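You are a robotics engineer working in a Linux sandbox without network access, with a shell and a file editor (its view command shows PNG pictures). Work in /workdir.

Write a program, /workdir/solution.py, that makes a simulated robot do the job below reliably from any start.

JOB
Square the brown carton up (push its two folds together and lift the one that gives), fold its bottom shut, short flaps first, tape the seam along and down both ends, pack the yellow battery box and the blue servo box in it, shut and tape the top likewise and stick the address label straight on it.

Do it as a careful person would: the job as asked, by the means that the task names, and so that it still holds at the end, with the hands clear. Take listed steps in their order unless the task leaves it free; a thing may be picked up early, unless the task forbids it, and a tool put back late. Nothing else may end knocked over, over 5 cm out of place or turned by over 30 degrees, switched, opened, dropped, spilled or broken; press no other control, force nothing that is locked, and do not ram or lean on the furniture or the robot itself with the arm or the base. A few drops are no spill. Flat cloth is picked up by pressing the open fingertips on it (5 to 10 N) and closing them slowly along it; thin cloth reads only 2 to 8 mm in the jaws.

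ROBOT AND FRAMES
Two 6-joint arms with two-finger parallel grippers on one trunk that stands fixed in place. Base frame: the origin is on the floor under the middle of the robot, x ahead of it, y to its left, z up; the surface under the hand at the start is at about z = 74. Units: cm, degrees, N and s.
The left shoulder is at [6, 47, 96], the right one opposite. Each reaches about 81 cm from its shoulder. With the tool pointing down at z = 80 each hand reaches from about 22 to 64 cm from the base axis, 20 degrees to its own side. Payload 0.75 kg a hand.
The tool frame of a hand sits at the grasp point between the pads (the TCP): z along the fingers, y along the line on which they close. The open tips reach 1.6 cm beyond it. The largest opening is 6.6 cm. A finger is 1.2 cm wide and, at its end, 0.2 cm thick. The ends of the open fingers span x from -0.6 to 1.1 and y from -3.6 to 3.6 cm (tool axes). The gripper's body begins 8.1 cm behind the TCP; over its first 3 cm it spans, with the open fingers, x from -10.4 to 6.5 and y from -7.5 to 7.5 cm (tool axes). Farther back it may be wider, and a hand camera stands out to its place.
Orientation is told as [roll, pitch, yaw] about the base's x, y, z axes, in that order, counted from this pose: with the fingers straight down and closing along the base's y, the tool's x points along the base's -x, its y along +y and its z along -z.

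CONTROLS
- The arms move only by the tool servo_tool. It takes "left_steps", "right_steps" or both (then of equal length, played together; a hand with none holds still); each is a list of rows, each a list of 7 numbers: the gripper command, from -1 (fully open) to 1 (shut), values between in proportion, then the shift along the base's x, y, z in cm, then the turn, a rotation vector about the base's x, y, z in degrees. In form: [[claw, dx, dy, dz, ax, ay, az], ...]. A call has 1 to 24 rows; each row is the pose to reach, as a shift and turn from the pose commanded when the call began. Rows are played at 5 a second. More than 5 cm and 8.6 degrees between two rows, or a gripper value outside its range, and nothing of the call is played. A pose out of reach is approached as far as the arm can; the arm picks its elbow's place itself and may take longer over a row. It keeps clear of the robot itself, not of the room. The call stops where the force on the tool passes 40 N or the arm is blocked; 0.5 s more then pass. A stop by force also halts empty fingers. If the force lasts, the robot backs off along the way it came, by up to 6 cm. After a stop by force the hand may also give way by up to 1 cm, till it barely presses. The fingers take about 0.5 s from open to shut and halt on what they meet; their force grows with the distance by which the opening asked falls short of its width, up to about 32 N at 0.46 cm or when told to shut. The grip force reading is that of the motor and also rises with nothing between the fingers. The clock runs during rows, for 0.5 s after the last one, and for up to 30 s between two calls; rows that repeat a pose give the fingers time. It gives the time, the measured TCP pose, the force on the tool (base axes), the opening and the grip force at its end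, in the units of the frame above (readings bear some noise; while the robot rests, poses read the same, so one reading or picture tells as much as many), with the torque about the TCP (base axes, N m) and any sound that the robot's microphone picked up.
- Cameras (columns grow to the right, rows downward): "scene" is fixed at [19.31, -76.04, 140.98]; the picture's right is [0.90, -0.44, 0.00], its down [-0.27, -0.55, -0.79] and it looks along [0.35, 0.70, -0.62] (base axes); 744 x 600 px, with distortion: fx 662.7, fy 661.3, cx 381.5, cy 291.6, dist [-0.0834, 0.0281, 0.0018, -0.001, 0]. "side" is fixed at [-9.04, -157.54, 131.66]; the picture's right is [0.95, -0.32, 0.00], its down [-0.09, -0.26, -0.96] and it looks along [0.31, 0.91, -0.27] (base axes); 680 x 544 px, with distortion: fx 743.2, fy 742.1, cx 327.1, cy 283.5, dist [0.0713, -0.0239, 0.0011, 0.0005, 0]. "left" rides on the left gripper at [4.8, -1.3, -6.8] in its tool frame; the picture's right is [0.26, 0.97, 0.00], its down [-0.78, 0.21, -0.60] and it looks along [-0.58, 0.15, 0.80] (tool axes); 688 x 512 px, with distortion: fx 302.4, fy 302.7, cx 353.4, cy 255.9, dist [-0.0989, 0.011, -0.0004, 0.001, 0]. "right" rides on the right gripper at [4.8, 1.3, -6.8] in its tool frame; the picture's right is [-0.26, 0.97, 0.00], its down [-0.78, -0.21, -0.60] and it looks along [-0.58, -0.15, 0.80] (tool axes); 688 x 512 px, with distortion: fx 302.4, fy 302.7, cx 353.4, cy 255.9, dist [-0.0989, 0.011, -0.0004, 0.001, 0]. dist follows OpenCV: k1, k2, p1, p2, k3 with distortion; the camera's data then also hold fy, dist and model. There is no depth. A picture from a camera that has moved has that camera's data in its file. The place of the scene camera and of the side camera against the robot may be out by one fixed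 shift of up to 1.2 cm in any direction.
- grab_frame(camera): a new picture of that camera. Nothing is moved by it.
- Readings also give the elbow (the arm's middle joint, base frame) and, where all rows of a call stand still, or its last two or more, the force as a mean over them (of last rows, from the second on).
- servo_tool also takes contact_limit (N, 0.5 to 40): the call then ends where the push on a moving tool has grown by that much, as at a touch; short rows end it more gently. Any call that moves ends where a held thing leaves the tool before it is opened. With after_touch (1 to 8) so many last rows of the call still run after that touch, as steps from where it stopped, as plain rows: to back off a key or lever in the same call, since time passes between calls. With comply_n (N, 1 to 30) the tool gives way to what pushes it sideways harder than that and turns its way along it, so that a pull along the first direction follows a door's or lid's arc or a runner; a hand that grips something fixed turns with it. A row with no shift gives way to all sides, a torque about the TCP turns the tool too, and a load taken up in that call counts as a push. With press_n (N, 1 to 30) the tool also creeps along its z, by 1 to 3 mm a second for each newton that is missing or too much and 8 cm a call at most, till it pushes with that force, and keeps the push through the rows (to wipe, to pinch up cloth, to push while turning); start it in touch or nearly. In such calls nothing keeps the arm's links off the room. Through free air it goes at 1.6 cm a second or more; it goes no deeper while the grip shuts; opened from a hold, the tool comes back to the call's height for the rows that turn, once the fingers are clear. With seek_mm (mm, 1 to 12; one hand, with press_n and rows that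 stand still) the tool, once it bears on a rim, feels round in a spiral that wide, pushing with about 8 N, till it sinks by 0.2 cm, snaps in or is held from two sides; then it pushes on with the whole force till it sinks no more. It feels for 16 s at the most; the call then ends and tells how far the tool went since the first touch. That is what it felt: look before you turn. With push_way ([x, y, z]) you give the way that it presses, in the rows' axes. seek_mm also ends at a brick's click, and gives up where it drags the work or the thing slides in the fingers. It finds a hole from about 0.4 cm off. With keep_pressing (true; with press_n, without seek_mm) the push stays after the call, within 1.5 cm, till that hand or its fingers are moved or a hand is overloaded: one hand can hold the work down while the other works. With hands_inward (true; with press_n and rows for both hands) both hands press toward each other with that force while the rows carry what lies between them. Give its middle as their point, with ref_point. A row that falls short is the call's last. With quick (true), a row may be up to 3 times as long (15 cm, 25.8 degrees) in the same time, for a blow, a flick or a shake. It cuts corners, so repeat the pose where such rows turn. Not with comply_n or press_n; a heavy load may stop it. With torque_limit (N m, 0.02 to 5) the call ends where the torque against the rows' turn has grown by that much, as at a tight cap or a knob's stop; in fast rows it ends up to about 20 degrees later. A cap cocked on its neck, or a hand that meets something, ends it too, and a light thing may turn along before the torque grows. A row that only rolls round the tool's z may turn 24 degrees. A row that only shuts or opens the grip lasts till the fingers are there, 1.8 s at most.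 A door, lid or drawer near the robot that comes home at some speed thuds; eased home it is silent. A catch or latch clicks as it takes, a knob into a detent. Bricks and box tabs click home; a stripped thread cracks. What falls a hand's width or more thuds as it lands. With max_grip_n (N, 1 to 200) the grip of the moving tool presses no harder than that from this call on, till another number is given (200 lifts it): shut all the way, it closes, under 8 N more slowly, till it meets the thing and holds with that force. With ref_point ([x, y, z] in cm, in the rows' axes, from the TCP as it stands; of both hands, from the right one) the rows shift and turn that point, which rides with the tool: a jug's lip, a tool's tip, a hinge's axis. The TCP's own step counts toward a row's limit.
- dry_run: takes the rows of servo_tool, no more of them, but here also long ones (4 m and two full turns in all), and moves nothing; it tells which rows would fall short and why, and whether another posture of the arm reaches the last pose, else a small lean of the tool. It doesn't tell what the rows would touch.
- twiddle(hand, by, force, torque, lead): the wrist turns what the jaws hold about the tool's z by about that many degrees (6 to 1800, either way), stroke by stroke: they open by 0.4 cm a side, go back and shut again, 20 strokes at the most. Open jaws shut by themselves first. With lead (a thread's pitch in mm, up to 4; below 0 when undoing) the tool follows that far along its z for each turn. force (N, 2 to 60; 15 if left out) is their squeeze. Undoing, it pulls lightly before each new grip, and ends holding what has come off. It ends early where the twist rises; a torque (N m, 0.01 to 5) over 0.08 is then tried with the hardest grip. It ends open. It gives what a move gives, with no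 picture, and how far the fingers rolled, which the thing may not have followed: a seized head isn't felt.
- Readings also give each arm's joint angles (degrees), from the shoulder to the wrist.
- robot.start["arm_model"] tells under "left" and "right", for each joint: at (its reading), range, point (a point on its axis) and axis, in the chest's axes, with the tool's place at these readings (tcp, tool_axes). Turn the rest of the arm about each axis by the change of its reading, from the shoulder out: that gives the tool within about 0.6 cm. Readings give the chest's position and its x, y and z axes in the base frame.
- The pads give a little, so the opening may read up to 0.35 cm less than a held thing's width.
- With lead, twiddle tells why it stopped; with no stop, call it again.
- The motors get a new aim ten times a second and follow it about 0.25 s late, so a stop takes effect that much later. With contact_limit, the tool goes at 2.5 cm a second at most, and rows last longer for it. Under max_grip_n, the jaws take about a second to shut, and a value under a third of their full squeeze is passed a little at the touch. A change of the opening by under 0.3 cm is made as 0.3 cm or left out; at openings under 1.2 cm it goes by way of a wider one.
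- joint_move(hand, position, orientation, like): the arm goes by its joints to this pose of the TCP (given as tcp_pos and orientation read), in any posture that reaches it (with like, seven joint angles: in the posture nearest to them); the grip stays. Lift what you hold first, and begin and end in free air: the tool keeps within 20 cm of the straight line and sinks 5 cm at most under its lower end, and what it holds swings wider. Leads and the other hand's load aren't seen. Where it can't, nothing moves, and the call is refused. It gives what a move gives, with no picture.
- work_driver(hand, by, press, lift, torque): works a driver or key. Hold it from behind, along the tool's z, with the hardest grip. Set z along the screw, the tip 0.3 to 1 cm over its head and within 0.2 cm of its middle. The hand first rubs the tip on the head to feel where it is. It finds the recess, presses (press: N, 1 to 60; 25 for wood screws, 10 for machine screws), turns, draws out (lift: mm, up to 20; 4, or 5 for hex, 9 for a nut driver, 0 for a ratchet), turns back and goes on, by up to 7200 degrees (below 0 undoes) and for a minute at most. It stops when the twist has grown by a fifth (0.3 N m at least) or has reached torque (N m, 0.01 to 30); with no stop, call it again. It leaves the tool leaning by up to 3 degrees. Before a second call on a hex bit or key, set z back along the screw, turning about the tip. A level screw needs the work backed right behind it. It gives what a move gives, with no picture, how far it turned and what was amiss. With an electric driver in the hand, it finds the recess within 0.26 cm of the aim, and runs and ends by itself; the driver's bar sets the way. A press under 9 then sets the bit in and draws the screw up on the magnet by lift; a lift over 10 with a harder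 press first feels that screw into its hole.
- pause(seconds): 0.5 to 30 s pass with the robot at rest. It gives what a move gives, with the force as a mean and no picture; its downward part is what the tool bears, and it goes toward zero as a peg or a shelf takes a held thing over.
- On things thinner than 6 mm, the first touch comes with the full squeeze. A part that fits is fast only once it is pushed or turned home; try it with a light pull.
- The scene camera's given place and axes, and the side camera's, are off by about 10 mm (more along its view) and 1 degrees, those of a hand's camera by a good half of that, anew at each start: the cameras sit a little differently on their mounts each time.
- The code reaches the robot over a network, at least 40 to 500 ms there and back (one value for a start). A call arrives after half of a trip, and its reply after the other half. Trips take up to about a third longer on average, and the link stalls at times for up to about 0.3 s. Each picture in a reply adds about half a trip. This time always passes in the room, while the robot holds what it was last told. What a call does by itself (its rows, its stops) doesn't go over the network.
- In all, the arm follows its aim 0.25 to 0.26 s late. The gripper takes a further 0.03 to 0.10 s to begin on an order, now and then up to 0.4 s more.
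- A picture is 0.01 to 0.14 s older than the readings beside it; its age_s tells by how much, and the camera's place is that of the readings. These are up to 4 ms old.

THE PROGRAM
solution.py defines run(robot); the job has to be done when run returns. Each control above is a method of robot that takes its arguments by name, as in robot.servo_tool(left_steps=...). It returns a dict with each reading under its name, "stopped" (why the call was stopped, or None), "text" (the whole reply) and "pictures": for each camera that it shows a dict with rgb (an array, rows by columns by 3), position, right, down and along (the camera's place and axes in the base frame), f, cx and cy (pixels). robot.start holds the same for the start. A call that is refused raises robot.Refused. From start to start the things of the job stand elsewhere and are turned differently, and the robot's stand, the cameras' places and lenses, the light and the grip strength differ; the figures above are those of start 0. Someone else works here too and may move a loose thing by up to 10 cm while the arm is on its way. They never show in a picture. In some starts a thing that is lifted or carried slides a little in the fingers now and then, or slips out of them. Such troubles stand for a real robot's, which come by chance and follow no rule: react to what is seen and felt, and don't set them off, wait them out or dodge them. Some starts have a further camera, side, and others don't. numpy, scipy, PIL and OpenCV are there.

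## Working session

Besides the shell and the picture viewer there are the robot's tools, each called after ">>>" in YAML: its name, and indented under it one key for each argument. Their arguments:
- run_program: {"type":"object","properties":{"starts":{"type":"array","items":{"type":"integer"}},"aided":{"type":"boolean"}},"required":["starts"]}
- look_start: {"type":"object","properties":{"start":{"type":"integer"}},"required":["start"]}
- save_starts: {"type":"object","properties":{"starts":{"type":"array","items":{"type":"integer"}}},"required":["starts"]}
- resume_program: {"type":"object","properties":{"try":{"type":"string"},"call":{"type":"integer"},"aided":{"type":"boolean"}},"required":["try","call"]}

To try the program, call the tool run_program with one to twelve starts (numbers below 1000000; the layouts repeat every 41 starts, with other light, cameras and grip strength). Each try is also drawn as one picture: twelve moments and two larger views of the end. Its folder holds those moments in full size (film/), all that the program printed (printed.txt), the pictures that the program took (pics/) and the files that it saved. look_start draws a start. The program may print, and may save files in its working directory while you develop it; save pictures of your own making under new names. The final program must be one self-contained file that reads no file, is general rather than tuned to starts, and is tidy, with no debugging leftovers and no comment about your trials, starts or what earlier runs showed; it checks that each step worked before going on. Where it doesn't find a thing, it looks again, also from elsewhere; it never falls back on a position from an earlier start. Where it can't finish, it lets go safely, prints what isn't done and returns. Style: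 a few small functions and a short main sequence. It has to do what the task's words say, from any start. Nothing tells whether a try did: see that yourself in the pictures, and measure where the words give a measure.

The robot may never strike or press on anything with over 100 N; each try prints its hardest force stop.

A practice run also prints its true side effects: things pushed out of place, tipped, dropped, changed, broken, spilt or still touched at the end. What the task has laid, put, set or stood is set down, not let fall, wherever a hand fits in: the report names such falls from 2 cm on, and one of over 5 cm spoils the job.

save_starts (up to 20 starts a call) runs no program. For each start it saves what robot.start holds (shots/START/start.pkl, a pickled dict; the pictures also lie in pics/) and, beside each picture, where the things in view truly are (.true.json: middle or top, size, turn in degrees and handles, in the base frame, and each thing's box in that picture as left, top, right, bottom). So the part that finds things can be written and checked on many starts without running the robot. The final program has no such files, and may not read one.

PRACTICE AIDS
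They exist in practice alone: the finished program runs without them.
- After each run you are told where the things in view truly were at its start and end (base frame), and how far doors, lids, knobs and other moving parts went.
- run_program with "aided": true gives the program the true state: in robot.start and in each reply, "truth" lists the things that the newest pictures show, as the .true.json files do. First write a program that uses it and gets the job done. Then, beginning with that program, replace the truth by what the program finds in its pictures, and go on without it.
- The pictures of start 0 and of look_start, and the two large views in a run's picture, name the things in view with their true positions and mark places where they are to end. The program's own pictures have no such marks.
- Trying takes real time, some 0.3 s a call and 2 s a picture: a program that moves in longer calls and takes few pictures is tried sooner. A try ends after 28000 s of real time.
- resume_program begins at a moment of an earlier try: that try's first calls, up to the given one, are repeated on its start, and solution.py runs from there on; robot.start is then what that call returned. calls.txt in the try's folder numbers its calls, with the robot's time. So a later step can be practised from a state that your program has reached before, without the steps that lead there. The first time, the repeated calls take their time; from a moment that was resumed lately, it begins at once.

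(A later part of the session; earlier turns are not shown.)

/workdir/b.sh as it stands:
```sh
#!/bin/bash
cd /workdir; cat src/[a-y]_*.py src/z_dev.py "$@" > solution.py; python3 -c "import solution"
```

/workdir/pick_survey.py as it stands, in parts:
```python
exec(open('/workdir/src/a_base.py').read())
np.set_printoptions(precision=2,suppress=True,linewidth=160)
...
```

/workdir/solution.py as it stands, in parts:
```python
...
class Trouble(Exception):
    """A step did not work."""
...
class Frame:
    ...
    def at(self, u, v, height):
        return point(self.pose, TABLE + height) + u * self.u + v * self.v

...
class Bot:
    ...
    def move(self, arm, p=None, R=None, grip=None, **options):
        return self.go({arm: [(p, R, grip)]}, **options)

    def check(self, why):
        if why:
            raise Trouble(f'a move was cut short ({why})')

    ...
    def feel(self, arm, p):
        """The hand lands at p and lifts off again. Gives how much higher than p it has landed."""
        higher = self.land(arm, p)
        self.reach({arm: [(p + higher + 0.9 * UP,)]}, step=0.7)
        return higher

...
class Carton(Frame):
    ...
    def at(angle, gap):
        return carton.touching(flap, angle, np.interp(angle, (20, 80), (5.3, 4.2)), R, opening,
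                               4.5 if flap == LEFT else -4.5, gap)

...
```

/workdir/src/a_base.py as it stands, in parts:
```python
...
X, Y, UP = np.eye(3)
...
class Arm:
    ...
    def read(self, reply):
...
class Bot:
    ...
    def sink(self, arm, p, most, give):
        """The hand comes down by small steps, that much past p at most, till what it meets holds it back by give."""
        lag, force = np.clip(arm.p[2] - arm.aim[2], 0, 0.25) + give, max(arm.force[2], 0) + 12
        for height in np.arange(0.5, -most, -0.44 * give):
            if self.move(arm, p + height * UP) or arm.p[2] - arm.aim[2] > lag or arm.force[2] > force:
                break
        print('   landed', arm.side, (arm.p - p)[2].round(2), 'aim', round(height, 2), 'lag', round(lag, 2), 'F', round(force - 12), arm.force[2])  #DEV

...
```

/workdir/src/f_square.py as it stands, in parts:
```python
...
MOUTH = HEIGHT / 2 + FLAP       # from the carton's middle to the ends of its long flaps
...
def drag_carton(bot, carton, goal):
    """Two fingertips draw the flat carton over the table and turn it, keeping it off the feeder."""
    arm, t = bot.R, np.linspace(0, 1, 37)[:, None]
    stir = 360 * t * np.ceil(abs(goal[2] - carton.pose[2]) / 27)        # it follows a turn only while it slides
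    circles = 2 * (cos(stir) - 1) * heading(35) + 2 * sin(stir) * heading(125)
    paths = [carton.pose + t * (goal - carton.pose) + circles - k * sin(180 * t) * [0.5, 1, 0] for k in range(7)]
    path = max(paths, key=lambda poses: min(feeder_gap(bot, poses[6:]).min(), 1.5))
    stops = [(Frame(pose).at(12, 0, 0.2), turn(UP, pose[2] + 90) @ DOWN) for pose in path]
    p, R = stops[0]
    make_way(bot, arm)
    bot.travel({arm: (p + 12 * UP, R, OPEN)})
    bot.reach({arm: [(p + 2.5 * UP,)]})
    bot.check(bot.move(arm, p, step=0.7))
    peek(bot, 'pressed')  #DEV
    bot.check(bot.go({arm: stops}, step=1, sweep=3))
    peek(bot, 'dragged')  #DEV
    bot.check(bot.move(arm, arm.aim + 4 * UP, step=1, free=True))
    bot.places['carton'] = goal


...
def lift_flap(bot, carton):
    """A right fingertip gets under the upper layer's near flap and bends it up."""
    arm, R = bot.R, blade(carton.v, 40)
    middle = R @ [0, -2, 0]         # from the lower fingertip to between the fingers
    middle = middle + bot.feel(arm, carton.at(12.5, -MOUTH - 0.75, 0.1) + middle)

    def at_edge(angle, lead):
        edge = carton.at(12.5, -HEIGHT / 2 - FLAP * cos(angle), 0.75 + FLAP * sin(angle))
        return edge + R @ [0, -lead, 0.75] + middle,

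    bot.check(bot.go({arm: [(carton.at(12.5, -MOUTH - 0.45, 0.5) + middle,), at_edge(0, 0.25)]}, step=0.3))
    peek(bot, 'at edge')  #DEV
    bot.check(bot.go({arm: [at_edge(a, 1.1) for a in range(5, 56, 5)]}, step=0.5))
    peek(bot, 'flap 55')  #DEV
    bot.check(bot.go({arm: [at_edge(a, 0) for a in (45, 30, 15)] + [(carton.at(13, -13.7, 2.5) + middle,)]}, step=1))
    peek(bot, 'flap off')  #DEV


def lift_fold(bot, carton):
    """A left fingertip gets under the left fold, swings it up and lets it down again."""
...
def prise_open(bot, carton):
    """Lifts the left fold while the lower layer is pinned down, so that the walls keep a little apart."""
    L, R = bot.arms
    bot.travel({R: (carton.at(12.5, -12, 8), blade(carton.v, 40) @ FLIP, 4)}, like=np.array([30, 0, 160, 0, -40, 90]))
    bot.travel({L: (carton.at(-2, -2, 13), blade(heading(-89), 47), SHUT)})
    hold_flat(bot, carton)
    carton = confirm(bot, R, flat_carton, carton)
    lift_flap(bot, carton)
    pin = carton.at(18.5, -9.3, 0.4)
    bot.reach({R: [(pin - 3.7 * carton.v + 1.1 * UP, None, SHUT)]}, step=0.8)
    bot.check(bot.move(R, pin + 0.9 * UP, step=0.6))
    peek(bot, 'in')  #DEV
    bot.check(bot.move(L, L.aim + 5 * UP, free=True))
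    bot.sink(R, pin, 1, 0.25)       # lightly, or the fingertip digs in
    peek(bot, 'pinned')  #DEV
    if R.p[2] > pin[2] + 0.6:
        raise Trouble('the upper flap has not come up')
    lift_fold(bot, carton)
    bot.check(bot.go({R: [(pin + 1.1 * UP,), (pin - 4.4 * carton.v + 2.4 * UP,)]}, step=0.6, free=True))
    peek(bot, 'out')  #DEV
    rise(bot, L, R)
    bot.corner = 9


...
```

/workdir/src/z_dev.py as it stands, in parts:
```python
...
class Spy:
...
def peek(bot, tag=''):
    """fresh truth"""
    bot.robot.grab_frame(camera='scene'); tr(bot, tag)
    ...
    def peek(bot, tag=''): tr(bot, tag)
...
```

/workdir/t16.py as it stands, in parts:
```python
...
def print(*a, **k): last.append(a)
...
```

```bash
cd /workdir && cat > t18.py <<'E'
import glob,re,numpy as np
rows=[]
for f in sorted(glob.glob('runs/1[2-4][0-9]_*/log.txt')):
    n=int(f.split('/')[1][:3])
    if n<125: continue
    L=open(f).read().split('\n')
    for i,l in enumerate(L):
        if ' at edge ' in l:
            try:
                a=[x for x in L[i-4:i] if 'landed right' in x][-1].split()
                f55=[x for x in L[i:i+4] if 'flap 55' in x][0]
                lag=re.findall(r'R\([^)]*\) lag\(([^)]*)\) F\(([^)]*)\)',f55)[0]
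                rest=L[i+1:i+16]
                pin=[x for x in rest if 'landed right' in x][0].split()
                left=[x for x in rest if 'landed left' in x][0].split()
                lif=[x for x in rest if 'lifted' in x][0]
                lg=re.findall(r'R\([^)]*\) lag\(([^)]*)\) F\(([^)]*)\)',lif)[0]
                rows.append((f.split('/')[1],float(a[2]),float(a[-1]),float(lag[0].split()[2]),float(lag[1].split()[2]),float(pin[2]),float(left[2]),float(left[-1]),float(lg[0].split()[2]),float(lg[1].split()[2])))
            except Exception as e: print(f,i,e)
A=np.array([r[1:] for r in rows if r[0]!='146_start1013'])
print(len(A)); np.set_printoptions(precision=2,suppress=True,linewidth=200)
print('land F55lag F55F pin left leftF liftlag liftF')
for q in (0,2,10,50,90,98,100): print(q,np.percentile(A,q,axis=0))
print([r for r in rows if r[0]=='146_start1013'])
E
python3 t18.py; grep -n "!\[" runs/146_start268/log.txt | cut -c1-200 | grep -v heard | head
```

```text
runs/125_start225/log.txt 42 list index out of range
runs/125_start231/log.txt 52 list index out of range
runs/125_start234/log.txt 47 list index out of range
runs/125_start236/log.txt 55 list index out of range
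runs/125_start237/log.txt 42 list index out of range
runs/125_start238/log.txt 50 list index out of range
runs/125_start238/log.txt 82 list index out of range
runs/125_start240/log.txt 47 list index out of range
runs/125_start241/log.txt 47 list index out of range
runs/125_start242/log.txt 47 list index out of range
42
land F55lag F55F pin left leftF liftlag liftF
0 [ -0.08  11.5    0.6  -14.    -0.14  -0.85   6.    -0.5    3.  ]
2 [ -0.07  12.65   0.68 -13.18  -0.13  -0.37   7.48  -0.5    3.82]
10 [ -0.05  16.31   0.8  -13.    -0.07  -0.19   8.71  -0.4    5.  ]
50 [  0.03  20.15   0.95 -12.     0.01  -0.06  11.    -0.3    6.  ]
90 [  0.12  26.4    1.1  -10.     0.1    0.04  15.85  -0.3    8.  ]
98 [ 0.19 27.12  1.2  -9.82  0.19  0.07 16.72 -0.2   9.  ]
100 [ 0.22 27.2   1.2  -9.    0.27  0.07 16.8  -0.2   9.  ]
[('146_start1013', 0.78, 4.9, -0.0, -7.0, 0.57, -0.11, 12.7, -1.6, 26.0)]
39:    ![149] stopped in row 4 (right hand): the force on the tool passed its limit at 44 N (the reading
94:    ![322] stopped in row 1 (left hand): the held thing left the tool; the commanded pose is now the  stopped in row 1 (left hand): the held thing left the tool; the commanded pose is now the measu
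99:    ![332] stopped in row 1 (right hand): the held thing left the tool; the commanded pose is now the stopped in row 1 (right hand): the held thing left the tool; the commanded pose is now the meas
215:    ![625] stopped in row 2 (left hand): the held thing left the tool; the commanded pose is now the  stopped in row 2 (left hand): the held thing left the tool; the commanded pose is now the meas
220:    ![636] stopped in row 2 (right hand): the held thing left the tool; the commanded pose is now the stopped in row 2 (right hand): the held thing left the tool; the commanded pose is now the mea
```

```bash
cd /workdir && sed -n 20,48p runs/146_start268/log.txt | cut -c1-220; sed -n 120,300p src/e_clear.py; grep -h "landed left" runs/1[2-4]*/log.txt | awk '$3<-0.3' | head
```

```text
   seen gun [ 44.89 -57.62   1.5 ] err [-0.2 -0.1] 0.1 z 76.9
CKPT s1 call 84 time 253.6
== 2 moving the boxes aside (t=254)
   fits [ 29.49   9.48 131.27] 1.61 [1.61 1.61]
   seen blue [ 29.49   9.48 131.27] err [-0.08 -0.01] -0.1 z 75.4
   grasp [(np.float64(2.6), 'right', (-15, -1.05), 0), (np.float64(2.8), 'right', (15, 1.05), 0)]
   fits [ 29.54   9.47 130.97] 1.32 [1.32 1.32]
   came down [0.27 0.42 0.41] [2.6 4.9 1.5]
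   landed right 0.35 aim -0.16 lag 0.5 F 2 17.5
   fits [37.83 10.66 88.51] 1.85 [1.85 0.46 1.85 0.46]
   seen yellow [37.83 10.66 88.51] err [-0.02 -0.08] 0.2 z 75.7
   grasp [(np.float64(2.7), 'right', (-30, 0.0), 0), (np.float64(3.2), 'right', (30, 0.0), 0)]
   fits [37.83 10.58 88.81] 1.31 [1.31 1.31]
   came down [ 0.09  0.16 -0.15] [ -8.6 -13.1   2.3]
   landed right 0.03 aim -0.16 lag 0.5 F 3 10.7
CKPT s2 call 138 time 387.5
== 3 squaring the carton up (t=388)
   fits [ 30.47 -10.36 -80.57   3.57   3.35] 0.82 [ 30.48 -10.36 -80.55   3.55   3.3 ] 0.82
[145] seen R(6.9 -9.4 18.9) lag(0.0 -0.1 -0.5) F(-3 3 -1) lw=2 lsr=7 C(30.7 -10.3 74.2) -81 t0
    ![149] stopped in row 4 (right hand): the force on the tool passed its limit at 44 N (the reading
a move was cut short (stopped in row 4 (right hand): the force on the tool passed its limit at 44 N (the readings are from after the stop); the commanded pose is now the measured one)
FAILED at ['1329 square_up', '1182 drag_carton', '315 check']
[149]  R(12.0 -0.0 1.2) lag(0.0 0.0 0.0) F(1 -4 5) lw=2 lsr=7 C(30.8 -10.3 74.2) -80 t0
   fits [ 30.5  -10.32 -80.39   3.6    2.81] 0.83 [ 30.5  -10.31 -80.37   3.49   2.87] 0.82
[163] seen R(7.4 -9.6 18.7) lag(-0.1 0.1 0.0) F(-5 5 1) lw=2 lsr=7 C(30.8 -10.3 74.2) -80 t0
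[167] pressed R(11.9 0.1 1.2) lag(0.1 -0.1 -1.0) F(3 -7 30) lw=2 lsr=7 C(30.8 -10.2 74.3) -80 t1
[169] dragged R(11.3 12.4 1.2) lag(-0.2 -0.3 -1.0) F(10 -13 20) lw=2 lsr=7 C(38.9 -9.0 74.3) -60 t1
CKPT s2 call 170 time 457.0
   fits [ 38.7   -8.97 -60.88   3.75   3.08] 0.88 [ 38.72  -8.95 -60.95   3.69   2.64] 0.88
        bot.places['home'] = was


def clearance(bot, points, but):
    """How far the points keep from the table and from the things on it, but one."""
    shapes = [('label', LABEL), ('label', FEEDER[1:]), ('gun', HANDLE), ('gun', block((17.5, 12.5, 5.5), (6.6, 0))),
              ('carton', block((LENGTH + 1, WIDTH + 1, ON_FLAPS if bot.rim else 0)))]
    gaps = [points[:, 2] - TABLE + 0.5]
    for name, faces in shapes + [(colour, block(size)) for colour, size in BOXES.items()]:
        if name != but and faces[..., 2].max() > 0 and bot.places[name] is not None:
            local = Frame(bot.places[name]).local(points)
            gaps.append(np.maximum(faces.min((0, 1)) - local, local - faces.max((0, 1))).max(1))
    return np.min(gaps)


def box_hold(box, colour, foot, pitch, shift=0.0, roll=0.0):
    """The hand's pose on a box that it takes across, tipped along the box by pitch and across it by roll."""
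    R = turn(box.u, roll) @ turn(box.v, pitch) @ turn(UP, box.pose[2]) @ DOWN
    return box.at(shift, 0, foot + BOXES[colour][2] - 1.6), R


def over_box(p, R):
    """Where the hand comes from to take a box at this pose."""
    return point(p - 8 * R[:, 2], p[2] + 12)


def plan_grasp(bot, colour, foot):
    """The hand and its hold that take a box most upright and clear of other things; best the right hand."""
    options = []
    for arm, half, pitch, roll, shift in itertools.product(bot.arms, (0, 180), range(-45, 46, 15), range(-20, 21, 10),
                                                           (0, -1, 1)):
        box, hold = Frame(bot.places[colour] + (0, 0, half)), (pitch, shift * (BOXES[colour][0] / 4 - 0.7))
        p, R = box_hold(box, colour, foot, *hold, roll)
        if arm.ease([(p, R), (p - 7 * R[:, 2], R), (over_box(p, R), R)]) > 5:
            hand = np.concatenate([hand_points(p - back * R[:, 2], R, BOXES[colour][1] + 1.6) for back in (0, 2)])
            cost = abs(pitch) / 12 + abs(roll) / 4 + abs(shift) + 5 * (arm is bot.L) + abs(arm.joints(p, R)[5]) / 200
            options.append((cost + 15 * max(0, 1 - clearance(bot, hand, colour)), arm, box, hold, roll))
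    if not options:
        raise Trouble(f'the {colour} box is out of reach')
    print('   grasp', [(round(o[0], 1), o[1].side, o[3], o[4]) for o in sorted(options, key=lambda o: o[0])[:2]])  #DEV
    return min(options, key=lambda o: o[0])[1:]


def on_carton(bot, size, pose):
    """The share of a box's corners that lie on the flat carton."""
    if bot.rim is not None:
        return 0.0
    corners = Frame(bot.places['carton']).local(placed(block(size), np.array([pose]))[0, 0])
    return np.all(np.abs(corners[:, :2] - (7, 0)) < (17, 11.5), axis=1).mean()


def locate_box(bot, colour, size):
    """Finds a box that stands as these sizes tell. Gives how high above the table its foot is."""
    def foot():
        return FLAT * on_carton(bot, size, bot.places[colour])

    locate(bot, colour, lambda views: find_box(views, colour, foot(), size))
    return foot()


def lay_flat(bot, colour):
    """Pushes over a box that stands on its side, toward where there is room and away from the table's edges."""
    length, high, thick = BOXES[colour]
    above = locate_box(bot, colour, (length, thick, high)) + high - thick + 0.5
    arm, box, (pitch, _), roll = plan_grasp(bot, colour, above)
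    p, R = box_hold(box, colour, above, pitch, 0, roll)
    way = max((box.v, -box.v), key=lambda v: min(clearance(bot, (p + 5 * v)[None], colour), 3) + v @ unit(X - Y))
    make_way(bot, arm)
    bot.travel({arm: (over_box(p, R), R, OPEN)})
    bot.reach({arm: [(p - 7 * R[:, 2],), (p,)]}, step=1)
    tr(bot, f'astride {way}')  #DEV
    bot.check(bot.go({arm: [(p + side * way + up * UP,) for side, up in ((1.9, 0), (4, 0.9), (6, 0.9))]}, step=0.5))
    rise(bot, arm)


def pick_box(bot, colour, plan=plan_grasp):
    """Finds a box and lifts it a little. Gives the hand and its hold."""
    size = BOXES[colour]
    for _ in range(4):
        try:
            foot = locate_box(bot, colour, size)
        except Trouble:
            lay_flat(bot, colour)
            continue
        arm, box, hold, roll = plan(bot, colour, foot)
        p, R = box_hold(box, colour, foot, *hold, roll)
        make_way(bot, arm)
        bot.travel({arm: (over_box(p, R), R, OPEN)})
        bot.reach({arm: [(p - 7 * R[:, 2],)]})
        seen = best_fit([photo(bot, arm)], block(size, foot=foot), [box.pose])
        if seen is not None and np.all(np.abs(seen - box.pose) < (1, 1, 8)):
            p, R = box_hold(Frame(seen), colour, foot, *hold, roll)
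            bot.reach({arm: [(p - 3.5 * R[:, 2], R, size[1] + 1.6)]})
            straddle(bot, arm, p)
            if abs(bot.grip(arm, SHUT, 15) - size[1]) > 0.6:
                raise Trouble(f'the {colour} box is not in the fingers')
            back = -heading(bot.places['label'][2] + 90)
            bot.check(bot.go({arm: [(p + 3 * UP,), (p + 3.5 * UP + 1.5 * back,), (p + 4.5 * UP + 2 * back,)]}, step=1))
            return arm, hold
    raise Trouble(f'the {colour} box is not where it was seen')


def put_box(bot, arm, colour, hold, places):
    """Carries the box low to the first of the places that the hand reaches well, and sets it down."""
    start = arm.aim, arm.aim_R, arm.grip
    for pose in places:
        p, R = box_hold(Frame(pose), colour, FLAT * on_carton(bot, BOXES[colour], pose), *hold)
        path = interpolate({arm: start}, {arm: [(point(p, arm.aim[2]), R), (p + 2 * UP,)]}, 2, 4)[arm]
        if arm.ease(path, arm.q) > 2:
            bot.check(bot.play({arm: path}, free=True))
            bot.places[colour] = np.array(pose, float)
            bot.land(arm, p, 0.3)
            let_go(bot, arm, BOXES[colour][1] + 1.6)
            return
    bot.move(arm, arm.aim - 4.3 * UP, step=1)
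    raise Trouble(f'there is no way to carry the {colour} box')


def handover_places(bot, colour):
    """Free places that both hands reach, wholly on the flat carton or wholly off it."""
    size, options = np.add(BOXES[colour], (1, 1, 0)), []
    for pose in itertools.product(range(30, 44, 2), range(-8, 9, 2), range(-180, 180, 30)):
        corners = placed(block(size), np.array([pose]))[0, 0]
        free = clearance(bot, np.vstack([corners, corners.mean(0)]) - UP, colour)
        if corners[:, 0].min() > max(bot.edge, 27) and free > 2:
            cost = np.hypot(pose[0] - 6, abs(pose[1]) + 47) + abs(wrap(pose[2] - 40, 180)) / 30
            options.append((cost + 12 * (0 < on_carton(bot, size, pose) < 1), pose))
    return [pose for _, pose in sorted(options)]


def park_box(bot, colour):
    """Takes a box out of the way to where the right hand can fetch it, by way of the left hand if need be."""
    for _ in range(3):
        arm, hold = pick_box(bot, colour)
        if arm is bot.R:
            x, y, way = bot.parking[colour]
            places = [(x, y, way + a + half) for a in (0, 20, -20, 45, 90) for half in (0, 180)]
            put_box(bot, arm, colour, hold, places)
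            return
        put_box(bot, arm, colour, hold, handover_places(bot, colour))
    raise Trouble(f'the right hand does not get at the {colour} box')


def park_boxes(bot):
    for colour in sorted(BOXES, key=lambda c: bot.places[c][0] + bot.places[c][1]):
        if bot.places[colour][1] > bot.parking[colour][1] + 3:
            park_box(bot, colour)
   landed left -0.33 aim -0.16 lag 0.56 F 0 10.4
   landed left -0.48 aim -1.04 lag 0.55 F 3 12.6
   landed left -0.85 aim -1.26 lag 0.5 F 2 8.7
   landed left -0.36 aim -0.16 lag 0.65 F 0 0.7
```

```bash
cd /workdir && cp -r src old/src_v4 && python3 - <<'E'
p='src/f_square.py'; s=open(p).read()
old="""    middle = middle + bot.feel(arm, carton.at(12.5, -MOUTH - 0.75, 0.1) + middle)
"""
new="""    for gap in (0.75, 1.1, 1.5):
        higher = bot.feel(arm, carton.at(12.5, -MOUTH - gap, 0.1) + middle)
        if higher[2] < 0.45:
            break
    else:
        raise Trouble('the fingertip does not reach the table beside the flap')
    middle = middle + higher
"""
assert old in s; s=s.replace(old,new)
old="""    peek(bot, 'flap 55')  #DEV
"""
new="""    peek(bot, 'flap 55')  #DEV
    held_back = arm.aim[2] - arm.p[2]
"""
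assert old in s; s=s.replace(old,new)
old="""    peek(bot, 'flap off')  #DEV
"""
new="""    peek(bot, 'flap off')  #DEV
    if held_back < 0.3:
        raise Trouble('the upper flap has not come up')
"""
assert old in s; s=s.replace(old,new)
old="""    if R.p[2] > pin[2] + 0.6:
        raise Trouble('the upper flap has not come up')
"""
new="""    if R.p[2] > pin[2] + 0.5:
        raise Trouble('the fingertip is not on the lower layer')
"""
assert old in s; s=s.replace(old,new)
old="""    bot.check(bot.move(arm, p, step=0.7))
    peek(bot, 'pressed')"""
new="""    bot.check(bot.move(arm, p, step=0.4))
    peek(bot, 'pressed')"""
assert old in s; s=s.replace(old,new)
open(p,'w').write(s)
E
printf 'def run(robot):\n    main(robot, last=3, tries=4)\n' > e_sq.py && ./b.sh e_sq.py
```

```text
(no output)
```

>>> resume_program:
  try: "146_start1013"
  call: 171
  aided: true

```text
start 1013: the program ran to its end; ended at 711 s after 165 calls; force stops 0; side effects: none; picture: runs/147_start1013/film.png
truly, at the start (base frame, cm): yellow battery box middle [44.3, 7.0, 75.7], turned -48.0 degrees; brown carton inside top [43.5, -10.1, 81.3], turned -117.0 degrees; blue servo box middle [33.1, 4.9, 75.4], turned 8.0 degrees; address label middle [63.4, 7.6, 81.5], turned -88.0 degrees; brown carton back bottom flap middle [33.5, -20.7, 75.1], turned to 0.0 degrees (shut 90.0, open 0.0); brown carton front bottom flap middle [39.8, -8.2, 74.2], turned to 0.0 degrees (shut 90.0, open 0.0); brown carton right bottom flap middle [32.5, -23.6, 74.4], turned to -0.0 degrees (shut 90.0, open 0.0); brown carton left bottom flap middle [41.5, -5.7, 74.8], turned to 0.0 degrees (shut 90.0, open 0.0); brown carton back wall middle [40.8, -24.3, 75.1], turned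 to 178.0 degrees (shut 90.0, open 0.0); brown carton right wall middle [39.4, -27.1, 74.4], turned to 2.0 degrees (shut 90.0, open 0.0); brown carton left wall middle [48.4, -9.2, 74.8], turned to 2.0 degrees (shut 90.0, open 0.0); brown carton back top flap middle [48.1, -28.0, 75.1], turned to 0.0 degrees (shut 90.0, open 0.0); brown carton right top flap middle [46.4, -30.5, 74.4], turned to -0.0 degrees (shut 90.0, open 0.0); brown carton front top flap middle [54.3, -15.5, 74.2], turned to 0.0 degrees (shut 90.0, open 0.0); brown carton left top flap middle [55.3, -12.6, 74.8], turned to 0.0 degrees (shut 90.0, open 0.0); label feeder middle [66.0, 7.7, 77.7], turned -88.0 degrees
truly, at the end (base frame, cm): brown carton middle [40.5, -8.4, 74.2], turned -55.0 degrees; yellow battery box middle [48.0, -43.6, 75.7], turned -161.0 degrees; brown carton inside top [37.3, -10.6, 81.3], turned -55.0 degrees; blue servo box middle [34.7, -43.2, 75.4], turned 85.0 degrees; address label middle [63.4, 7.6, 81.5], turned -88.0 degrees; brown carton back bottom flap middle [35.5, -14.7, 89.9], turned to -25.0 degrees (shut 90.0, open 0.0); brown carton back wall middle [41.9, -10.3, 88.3], turned to 99.8 degrees (shut 90.0, open 0.0); brown carton right bottom flap middle [40.6, -22.1, 81.2], turned to -0.1 degrees (shut 90.0, open 0.0); brown carton back top flap middle [48.6, -5.7, 88.3], turned to 0.0 degrees (shut 90.0, open 0.0); brown carton left bottom flap middle [29.0, -5.4, 81.3], turned to 0.0 degrees (shut 90.0, open 0.0); brown carton right wall middle [47.0, -17.7, 81.2], turned to 80.2 degrees (shut 90.0, open 0.0); brown carton left wall middle [35.4, -1.0, 81.3], turned to 80.2 degrees (shut 90.0, open 0.0); brown carton front bottom flap middle [33.8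, -13.0, 74.2], turned to 0.2 degrees (shut 90.0, open 0.0); brown carton right top flap middle [53.3, -13.3, 81.2], turned to 0.3 degrees (shut 90.0, open 0.0); brown carton left top flap middle [41.8, 3.4, 81.3], turned to 0.0 degrees (shut 90.0, open 0.0); brown carton front top flap middle [47.2, -3.8, 74.2], turned to 0.4 degrees (shut 90.0, open 0.0)
truly, parts that move: brown carton back bottom flap turns from 90 (shut) to 0 (open) degrees: 0 at the start, -53.2 to 0 on the way, -25 at the end; brown carton front bottom flap turns from 90 (shut) to 0 (open) degrees: 0 at the start, 0 to 0.2 on the way, 0.2 at the end; brown carton right bottom flap turns from 90 (shut) to 0 (open) degrees: -0 at the start, -0.9 to 0.6 on the way, -0.1 at the end; brown carton left bottom flap turns from 90 (shut) to 0 (open) degrees: 0 at the start, 0 to 0 on the way, 0 at the end; brown carton back wall turns from 90 (shut) to 0 (open) degrees: 178 at the start, 45 to 178 on the way, 99.8 at the end; brown carton right wall turns from 90 (shut) to 0 (open) degrees: 2 at the start, 2 to 135 on the way, 80.2 at the end; brown carton left wall turns from 90 (shut) to 0 (open) degrees: 2 at the start, 2 to 135 on the way, 80.2 at the end; brown carton back top flap turns from 90 (shut) to 0 (open) degrees: 0 at the start, 0 to 0 on the way, 0 at the end
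```

```bash
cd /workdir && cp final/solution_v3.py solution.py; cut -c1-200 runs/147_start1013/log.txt
```

```text
from /workdir/runs/146_start1013/10_ck_s2_T407.6.pk 407.6 0.0
== 3 squaring the carton up (t=0)
   fits [ 39.21  -7.95 -60.55   1.42  -4.25] 0.79 [ 39.22  -7.96 -60.55   1.74  -3.49] 0.79
[179] seen R(7.3 -9.4 18.7) lag(-0.1 -0.1 -0.2) F(-1 8 -0) lw=2 C(39.6 -7.9 74.2) -60 t0
   hop [ 44.12   8.94 141.83  14.81 -10.91  64.27] [ 44.1   8.9 141.6  15.6 -10.2  63.1] time_s: 429.5 left_tcp_pos: [27.88, 41.82, 106.31] left_orientation: [0.8, -2.3,
   confirm [ 0.53 -0.54 -0.03] 0.85
   landed right -0.0 aim -0.16 lag 0.5 F 3 19.5
[202] at edge L(3.2 -1.6 1.1) lag(-1.2 -0.4 -1.9) F(-6 1 12) R(13.3 -9.2 2.1) lag(-0.0 -0.2 -0.1) F(-0 -8 4) bbf=-2 lw=2 C(40.1 -8.6 74.2) -59 t0
[203] flap 55 L(3.3 -1.3 1.1) lag(-1.3 -0.7 -1.9) F(-3 1 11) R(13.5 -6.1 7.5) lag(-0.3 0.3 0.9) F(0 -2 -13) bbf=-50 lw=2 C(40.4 -8.5 74.2) -57 t0
[204] flap off L(3.3 -1.3 1.1) lag(-1.3 -0.7 -1.9) F(-4 1 11) R(13.9 -12.0 4.1) lag(-0.2 -0.3 -0.1) F(-1 5 -7) bbf=-22 lw=2 C(40.4 -8.4 74.2) -57 t0
[208] in L(3.3 -1.3 1.1) lag(-1.3 -0.7 -1.9) F(-4 2 12) R(19.3 -8.9 1.5) lag(-0.0 -0.2 -0.2) F(1 -4 5) bbf=-22 lw=2 C(40.4 -8.5 74.2) -57 t0
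   landed right 0.91 aim 0.5 lag 0.38 F 3 5.5
[210] pinned L(2.0 -1.7 4.0) lag(-0.0 -0.3 0.2) F(10 2 -4) R(19.3 -8.9 1.3) lag(-0.0 -0.3 -0.4) F(1 -2 6) bbf=-22 lw=2 C(39.8 -7.8 74.2) -57 t0
the fingertip is not on the lower layer
FAILED at ['1336 square_up', '1267 prise_open']
[210]  L(2.0 -1.7 4.0) lag(-0.0 -0.3 0.2) F(10 2 -4) R(19.3 -8.9 1.3) lag(-0.0 -0.3 -0.4) F(1 -2 6) bbf=-22 lw=2 C(39.8 -7.8 74.2) -57 t0
   hop [ 26.25   4.81 132.41  -5.41  11.47  88.35] [ 26.1   6.8 133.2  -5.2  11.   88.1] time_s: 486.8 left_tcp_pos: [38.72, -7.05, 98.55] left_orientation: [-43.1, 0.1,
   fits [ 39.91  -7.61 -57.02   2.87 -19.28] 0.83 [ 39.92  -7.62 -57.03   2.83 -19.2 ] 0.84
[232] seen R(8.2 -10.3 17.8) lag(-0.0 0.1 0.1) F(0 5 -3) bbf=-22 lw=2 C(40.0 -7.7 74.2) -56 t0
   hop [ 37.05   7.   142.87  14.88  -9.93  69.01] [ 36.9   6.8 142.7  15.6  -9.4  68.2] time_s: 520.6 left_tcp_pos: [27.83, 42.18, 105.41] left_orientation: [0.5, -1.4,
   confirm [ 0.47 -0.64  0.39] 0.79
   landed right 0.04 aim -0.6 lag 0.5 F 0 17.2
[260] at edge L(3.1 -1.8 1.1) lag(-1.1 -0.2 -2.6) F(-8 -1 12) R(13.4 -9.2 2.4) lag(-0.1 -0.2 -0.4) F(-1 -4 4) bbf=-22 lw=2 C(40.5 -8.4 74.2) -56 t0
[261] flap 55 L(3.2 -1.5 1.1) lag(-1.2 -0.5 -2.7) F(-3 -0 12) R(13.6 -6.4 7.5) lag(-0.3 0.6 0.9) F(2 -2 -12) bbf=-53 lw=2 C(40.7 -8.3 74.2) -55 t0
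[262] flap off L(3.2 -1.4 1.1) lag(-1.2 -0.6 -2.6) F(-3 -0 11) R(13.9 -12.2 4.1) lag(-0.1 -0.1 -0.1) F(-1 4 -6) bbf=-25 lw=2 C(40.7 -8.3 74.2) -55 t0
[265] in L(3.3 -1.4 1.1) lag(-1.3 -0.6 -2.6) F(-3 1 12) R(19.5 -9.1 1.3) lag(-0.1 -0.0 -0.0) F(-0 -5 4) bbf=-25 lw=2 C(40.7 -8.3 74.2) -55 t0
   landed right -0.01 aim -0.27 lag 0.25 F 4 7.8
[274] pinned L(2.0 -1.7 4.0) lag(-0.0 -0.3 -0.5) F(8 1 -5) R(19.4 -8.9 0.4) lag(-0.0 -0.2 -0.3) F(0 -2 8) bbf=-25 lw=2 C(40.2 -7.7 74.5) -54 t2
   landed left -0.14 aim -0.82 lag 0.5 F 4 16.3
[289] ready L(-8.5 -4.4 2.5) lag(0.1 0.0 0.1) F(2 0 1) R(19.4 -8.7 0.4) lag(-0.0 -0.4 -0.3) F(0 -2 6) bbf=-25 lw=2 C(40.2 -7.7 74.5) -54 t2
[290] under L(-5.9 -4.3 3.1) lag(0.1 -0.1 0.2) F(-9 0 3) R(19.4 -8.7 0.4) lag(-0.1 -0.5 -0.3) F(0 -1 4) bbf=-25 lw=4 C(40.9 -8.8 74.9) -55 t4
[291] lifted L(-2.6 -4.5 12.6) lag(0.2 0.1 0.6) F(-10 1 -1) R(19.4 -8.6 0.4) lag(-0.1 -0.5 -0.3) F(-0 -1 6) bbf=-25 lw=32 C(41.9 -10.3 79.7) -54 t33
[292] lowered L(-9.9 -4.2 3.2) lag(0.0 -0.2 0.3) F(7 0 -5) R(19.4 -8.6 0.4) lag(-0.1 -0.5 -0.3) F(0 -1 5) bbf=-25 lw=7 C(41.1 -9.2 75.5) -55 t7
[293] out L(-10.0 -4.2 3.3) lag(0.1 -0.2 0.3) F(7 -0 -5) R(19.3 -13.6 2.6) lag(0.0 0.1 0.2) F(-1 5 -8) bbf=-25 lw=7 C(41.1 -9.1 74.2) -55 t0
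   hop [ 22.61   8.1  130.93  -7.95  11.91  84.04] [ 22.6  10.1 131.8  -9.5  11.4  85.7] time_s: 609.2 left_tcp_pos: [30.82, -0.78, 96.16] left_orientation: [-42.8, 0.7,
CKPT s2 call 297 time 613.1
   fits [ 41.03  -9.01 -55.64   7.7  -18.72] 0.83 [ 41.12  -8.91 -55.94   7.5   -8.26] 0.82
[307] seen R(8.2 -10.6 19.1) lag(-0.0 0.0 0.1) F(1 7 -1) bbf=-25 lw=7 C(41.1 -9.1 74.2) -55 t0
   closing [-0.09  0.    0.04  0.02  0.17  0.36] extra 0.10000000000000053
[318] closed in L(-10.2 -0.5 0.9) lag(-0.1 -0.0 0.1) F(-6 -0 3) R(24.1 -0.5 1.2) lag(-0.4 0.0 0.0) F(7 11 -5) bbf=-25 lw=8 C(40.8 -8.5 74.2) -55 t0
[320] at 97 L(-10.3 -0.6 0.7) lag(-0.0 0.1 0.3) F(-5 1 2) R(9.9 -0.2 14.1) lag(-0.3 -0.3 -0.6) F(3 -8 7) bbf=-25 lw=97 C(41.3 -9.0 74.2) -55 t0
[321] L away L(-22.7 4.4 15.9) lag(0.0 0.2 0.2) F(6 2 -3) R(9.9 -0.3 13.9) lag(-0.2 -0.2 -0.4) F(3 -7 4) bbf=-25 lw=98 C(41.3 -9.0 74.2) -55 t0
[322] at 135 L(-22.9 4.4 15.9) lag(0.2 0.2 0.1) F(7 3 -3) R(1.7 -0.1 10.5) lag(-0.3 -0.4 -0.6) F(7 -11 5) bbf=-25 lw=135 C(41.3 -8.8 74.2) -55 t0
[323] back L(-23.0 4.4 15.9) lag(0.2 0.2 0.1) F(5 2 -2) R(14.3 -0.3 16.1) lag(-0.0 -0.2 0.1) F(-1 12 -1) bbf=-25 lw=80 C(40.6 -8.0 74.2) -54 t0
CKPT s2 call 325 time 682.5
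   fits [ 40.43  -7.98 -55.15  80.06 -24.47] 0.80 [ 40.44  -7.95 -55.24  80.01 -24.45] 0.81
[336] seen bbf=-25 lw=80 C(40.6 -8.0 74.2) -54 t0
CKPT s3 call 336 time 710.9
END
```

```bash
cd /workdir && python3 - <<'E'
p='src/f_square.py'; s=open(p).read()
old="""    for gap in (0.75, 1.1, 1.5):
        higher = bot.feel(arm, carton.at(12.5, -MOUTH - gap, 0.1) + middle)
        if higher[2] < 0.45:
            break
    else:
        raise Trouble('the fingertip does not reach the table beside the flap')
"""
new="""    higher = bot.feel(arm, carton.at(12.5, -MOUTH - 0.75, 0.1) + middle)
    if higher[2] > 0.45:
        raise Trouble('the fingertip has not come down beside the flap')
"""
assert old in s; s=s.replace(old,new); open(p,'w').write(s)
p='src/a_base.py'; s=open(p).read()
old="""            if self.move(arm, p + height * UP) or arm.p[2] - arm.aim[2] > lag or arm.force[2] > force:
                break
"""
new="""            if self.move(arm, p + height * UP) or arm.force[2] > force:
                break
            if arm.aim[2] + lag < arm.p[2] < p[2] + 0.35:       # higher up, a lag may be just a joint that sticks
                break
"""
assert old in s; s=s.replace(old,new); open(p,'w').write(s)
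E
./b.sh e_sq.py
```

```text
(no output)
```

>>> resume_program:
  try: "146_start1013"
  call: 171
  aided: true

```text
start 1013: the program ran to its end; ended at 620 s after 112 calls; force stops 0; side effects: none; picture: runs/148_start1013/film.png
truly, at the start (base frame, cm): yellow battery box middle [44.3, 7.0, 75.7], turned -48.0 degrees; brown carton inside top [43.5, -10.1, 81.3], turned -117.0 degrees; blue servo box middle [33.1, 4.9, 75.4], turned 8.0 degrees; address label middle [63.4, 7.6, 81.5], turned -88.0 degrees; brown carton back bottom flap middle [33.5, -20.7, 75.1], turned to 0.0 degrees (shut 90.0, open 0.0); brown carton front bottom flap middle [39.8, -8.2, 74.2], turned to 0.0 degrees (shut 90.0, open 0.0); brown carton right bottom flap middle [32.5, -23.6, 74.4], turned to -0.0 degrees (shut 90.0, open 0.0); brown carton left bottom flap middle [41.5, -5.7, 74.8], turned to 0.0 degrees (shut 90.0, open 0.0); brown carton back wall middle [40.8, -24.3, 75.1], turned to 178.0 degrees (shut 90.0, open 0.0); brown carton right wall middle [39.4, -27.1, 74.4], turned to 2.0 degrees (shut 90.0, open 0.0); brown carton left wall middle [48.4, -9.2, 74.8], turned to 2.0 degrees (shut 90.0, open 0.0); brown carton back top flap middle [48.1, -28.0, 75.1], turned to 0.0 degrees (shut 90.0, open 0.0); brown carton right top flap middle [46.4, -30.5, 74.4], turned to -0.0 degrees (shut 90.0, open 0.0); brown carton front top flap middle [54.3, -15.5, 74.2], turned to 0.0 degrees (shut 90.0, open 0.0); brown carton left top flap middle [55.3, -12.6, 74.8], turned to 0.0 degrees (shut 90.0, open 0.0); label feeder middle [66.0, 7.7, 77.7], turned -88.0 degrees
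truly, at the end (base frame, cm): brown carton middle [40.1, -9.0, 74.2], turned -59.0 degrees; yellow battery box middle [48.0, -43.6, 75.7], turned -161.0 degrees; brown carton inside top [36.7, -11.1, 81.3], turned -59.0 degrees; blue servo box middle [34.7, -43.2, 75.4], turned 85.0 degrees; address label middle [63.4, 7.6, 81.5], turned -88.0 degrees; brown carton back bottom flap middle [34.5, -15.1, 89.6], turned to -20.9 degrees (shut 90.0, open 0.0); brown carton back wall middle [41.3, -11.0, 88.4], turned to 99.5 degrees (shut 90.0, open 0.0); brown carton right bottom flap middle [39.4, -22.7, 81.2], turned to -0.3 degrees (shut 90.0, open 0.0); brown carton back top flap middle [48.2, -6.7, 88.4], turned to 0.0 degrees (shut 90.0, open 0.0); brown carton left bottom flap middle [28.7, -5.4, 81.3], turned to 0.0 degrees (shut 90.0, open 0.0); brown carton right wall middle [46.0, -18.7, 81.2], turned to 80.5 degrees (shut 90.0, open 0.0); brown carton left wall middle [35.3, -1.3, 81.3], turned to 80.5 degrees (shut 90.0, open 0.0); brown carton front bottom flap middle [33.1, -13.3, 74.2], turned to 0.1 degrees (shut 90.0, open 0.0); brown carton right top flap middle [52.6, -14.6, 81.2], turned to 0.0 degrees (shut 90.0, open 0.0); brown carton left top flap middle [42.0, 2.7, 81.3], turned to 0.0 degrees (shut 90.0, open 0.0); brown carton front top flap middle [47.0, -4.8, 74.2], turned to 0.2 degrees (shut 90.0, open 0.0)
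truly, parts that move: brown carton back bottom flap turns from 90 (shut) to 0 (open) degrees: 0 at the start, -47.2 to 0 on the way, -20.9 at the end; brown carton front bottom flap turns from 90 (shut) to 0 (open) degrees: 0 at the start, 0 to 0.1 on the way, 0.1 at the end; brown carton right bottom flap turns from 90 (shut) to 0 (open) degrees: -0 at the start, -0.3 to 0.6 on the way, -0.3 at the end; brown carton left bottom flap turns from 90 (shut) to 0 (open) degrees: 0 at the start, 0 to 0 on the way, 0 at the end; brown carton back wall turns from 90 (shut) to 0 (open) degrees: 178 at the start, 45 to 178 on the way, 99.5 at the end; brown carton right wall turns from 90 (shut) to 0 (open) degrees: 2 at the start, 2 to 135 on the way, 80.5 at the end; brown carton left wall turns from 90 (shut) to 0 (open) degrees: 2 at the start, 2 to 135 on the way, 80.5 at the end; brown carton back top flap turns from 90 (shut) to 0 (open) degrees: 0 at the start, 0 to 0 on the way, 0 at the end
```

```bash
cd /workdir && cut -c1-170 runs/148_start1013/log.txt | sed -n 5,18p; python3 final.py && cp final/solution.py final/solution_v5.py && rm -rf old/src_v5 && cp -r src old/src_v5 && diff final/solution_v3.py final/solution_v5.py; wc final/solution_v5.py
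```

```text
   hop [ 43.96   8.96 141.78  14.37 -10.8   64.53] [ 43.7   9.  141.6  12.9 -10.4  65.4] time_s: 429.6 left_tcp_pos: [27.88, 41.82, 106.31] left_orientation: [0.8, -2.3,
   confirm [ 0.52 -0.68 -0.07] 0.84
   landed right 0.01 aim -0.16 lag 0.5 F 2 14.8
[204] at edge L(3.2 -1.9 1.1) lag(-1.2 -0.1 -2.1) F(-6 1 13) R(13.4 -9.6 1.9) lag(-0.1 0.1 0.1) F(1 -13 11) lw=2 C(40.0 -8.7 74.2) -59 t0
[205] flap 55 L(3.3 -1.5 1.1) lag(-1.3 -0.5 -2.1) F(-3 2 12) R(13.8 -6.6 7.2) lag(-0.5 0.7 1.2) F(-1 -4 -11) bbf=-47 lw=2 C(40.3 -8.6 74.2) -57 t0
[206] flap off L(3.3 -1.5 1.1) lag(-1.3 -0.5 -2.1) F(-3 1 12) R(14.0 -12.4 3.7) lag(-0.2 0.1 0.4) F(-1 4 -8) bbf=-21 lw=2 C(40.3 -8.6 74.2) -57 t0
[210] in L(3.3 -1.5 1.1) lag(-1.3 -0.5 -2.1) F(-3 1 12) R(19.4 -9.3 1.1) lag(-0.1 0.0 0.2) F(-1 -4 4) bbf=-21 lw=2 C(40.3 -8.6 74.2) -57 t0
   landed right 0.0 aim -0.27 lag 0.25 F 3 8.7
[219] pinned L(2.0 -2.0 3.9) lag(0.0 0.0 0.0) F(7 1 -4) R(19.4 -8.9 0.4) lag(-0.0 -0.3 -0.3) F(1 -4 9) bbf=-21 lw=2 C(39.7 -8.0 74.5) -57 t2
   landed left -0.11 aim -0.82 lag 0.6 F 4 12.5
[235] ready L(-8.3 -4.4 2.7) lag(0.1 0.3 -0.1) F(-6 -1 3) R(19.3 -8.8 0.4) lag(0.0 -0.4 -0.3) F(-0 -2 8) bbf=-21 lw=2 C(39.7 -8.0 74.5) -57 t2
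[236] under L(-5.6 -4.1 3.2) lag(-0.1 -0.0 0.1) F(-10 0 3) R(19.5 -8.7 0.4) lag(-0.2 -0.5 -0.3) F(1 -2 5) bbf=-21 lw=5 C(40.4 -9.1 75.0) -58 t5
[237] lifted L(-2.1 -4.1 13.0) lag(-0.2 0.0 0.2) F(-10 -0 -1) R(19.5 -8.7 0.4) lag(-0.2 -0.5 -0.3) F(0 -2 6) bbf=-21 lw=35 C(41.3 -10.6 80.0) -58 t35
[238] lowered L(-9.6 -4.1 3.4) lag(-0.2 -0.0 0.2) F(9 1 -5) R(19.5 -8.7 0.4) lag(-0.2 -0.5 -0.3) F(1 -1 7) bbf=-21 lw=8 C(40.6 -9.3 75.6) -58 t8
undefined []
unused globals []
unused methods []
unused attributes []
unused in plan_packing {'_foot'}
NO GLOBAL top x
NO GLOBAL top half
NO GLOBAL top z
NO GLOBAL top y
2051 lines
duplicates []
365c365,367
<             if self.move(arm, p + height * UP) or arm.p[2] - arm.aim[2] > lag or arm.force[2] > force:
---
>             if self.move(arm, p + height * UP) or arm.force[2] > force:
>                 break
>             if arm.aim[2] + lag < arm.p[2] < p[2] + 0.35:       # higher up, a lag may be just a joint that sticks
827,829c829,834
< def find_label(views):
<     rough = fit([Plan(views, 7.5)], lambda x: placed(FEEDER[:2], x), (56, 12, -90), (5, 8, 14), 12000)[0]
<     return best_fit(views, FEEDER, [rough + shift for shift in (0, 2.5 * X, -2.5 * X, 2.5 * Y, -2.5 * Y)])
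---
> def find_label(views, *seen_at):
>     plan = Plan(views, 7.5)
>     guesses = [fit([plan], lambda x: placed(FEEDER[:2], x), (*xy, -90), (2.5, 4, 14), 4000)[0]
>                for xy in itertools.product((50, 56, 62), (4, 17))]
>     rough = best_fit(views, FEEDER, [*guesses, *seen_at], -np.inf)
>     return best_fit(views, FEEDER, [rough + shift for shift in (0, 2.5 * X, -2.5 * X, 2.5 * Y, -2.5 * Y)], 0.8)
1163c1168
<     bot.check(bot.move(arm, p, step=0.7))
---
>     bot.check(bot.move(arm, p, step=0.4))
1187c1192,1195
<     middle = middle + bot.feel(arm, carton.at(12.5, -MOUTH - 0.75, 0.1) + middle)
---
>     higher = bot.feel(arm, carton.at(12.5, -MOUTH - 0.75, 0.1) + middle)
>     if higher[2] > 0.45:
>         raise Trouble('the fingertip has not come down beside the flap')
>     middle = middle + higher
1194a1203
>     held_back = arm.aim[2] - arm.p[2]
1195a1205,1206
>     if held_back < 0.3:
>         raise Trouble('the upper flap has not come up')
1227,1228c1238,1239
<     if R.p[2] > pin[2] + 0.6:
<         raise Trouble('the upper flap has not come up')
---
>     if R.p[2] > pin[2] + 0.5:
>         raise Trouble('the fingertip is not on the lower layer')
1683a1695
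>     bot.reach({R: [rolling(carton, seat, 14.5, start, 78)]}, step=1.5)
1685,1686c1697,1698
<         bot.reach({R: [rolling(carton, seat, 14.5, start, 78)]}, step=1.5)
<         if roll((u, start, 85), (u - 0.3, start + 1, 85), (u - 0.3, -1.5, 81), (u, 0.3, 78)):
---
>         touched = roll((u, start, 85))
>         if touched:
1688,1689c1700
<         roll((14.5, 0, 78))
<     else:
---
>     if not (roll((u - 0.4, start + 1, 85), (u - 0.4, -1.5, 81), (u, 0.3, 78)) or touched):
1882c1893
<     arm, label = bot.L, locate(bot, 'label')
---
>     arm, label = bot.L, locate(bot, 'label', lambda views: find_label(views, bot.places['label']))
 2050 12935 95877 final/solution_v5.py
```

```bash
cd /workdir && cp final/solution_v5.py solution.py && python3 -c "import solution"
```

```text
(no output)
```

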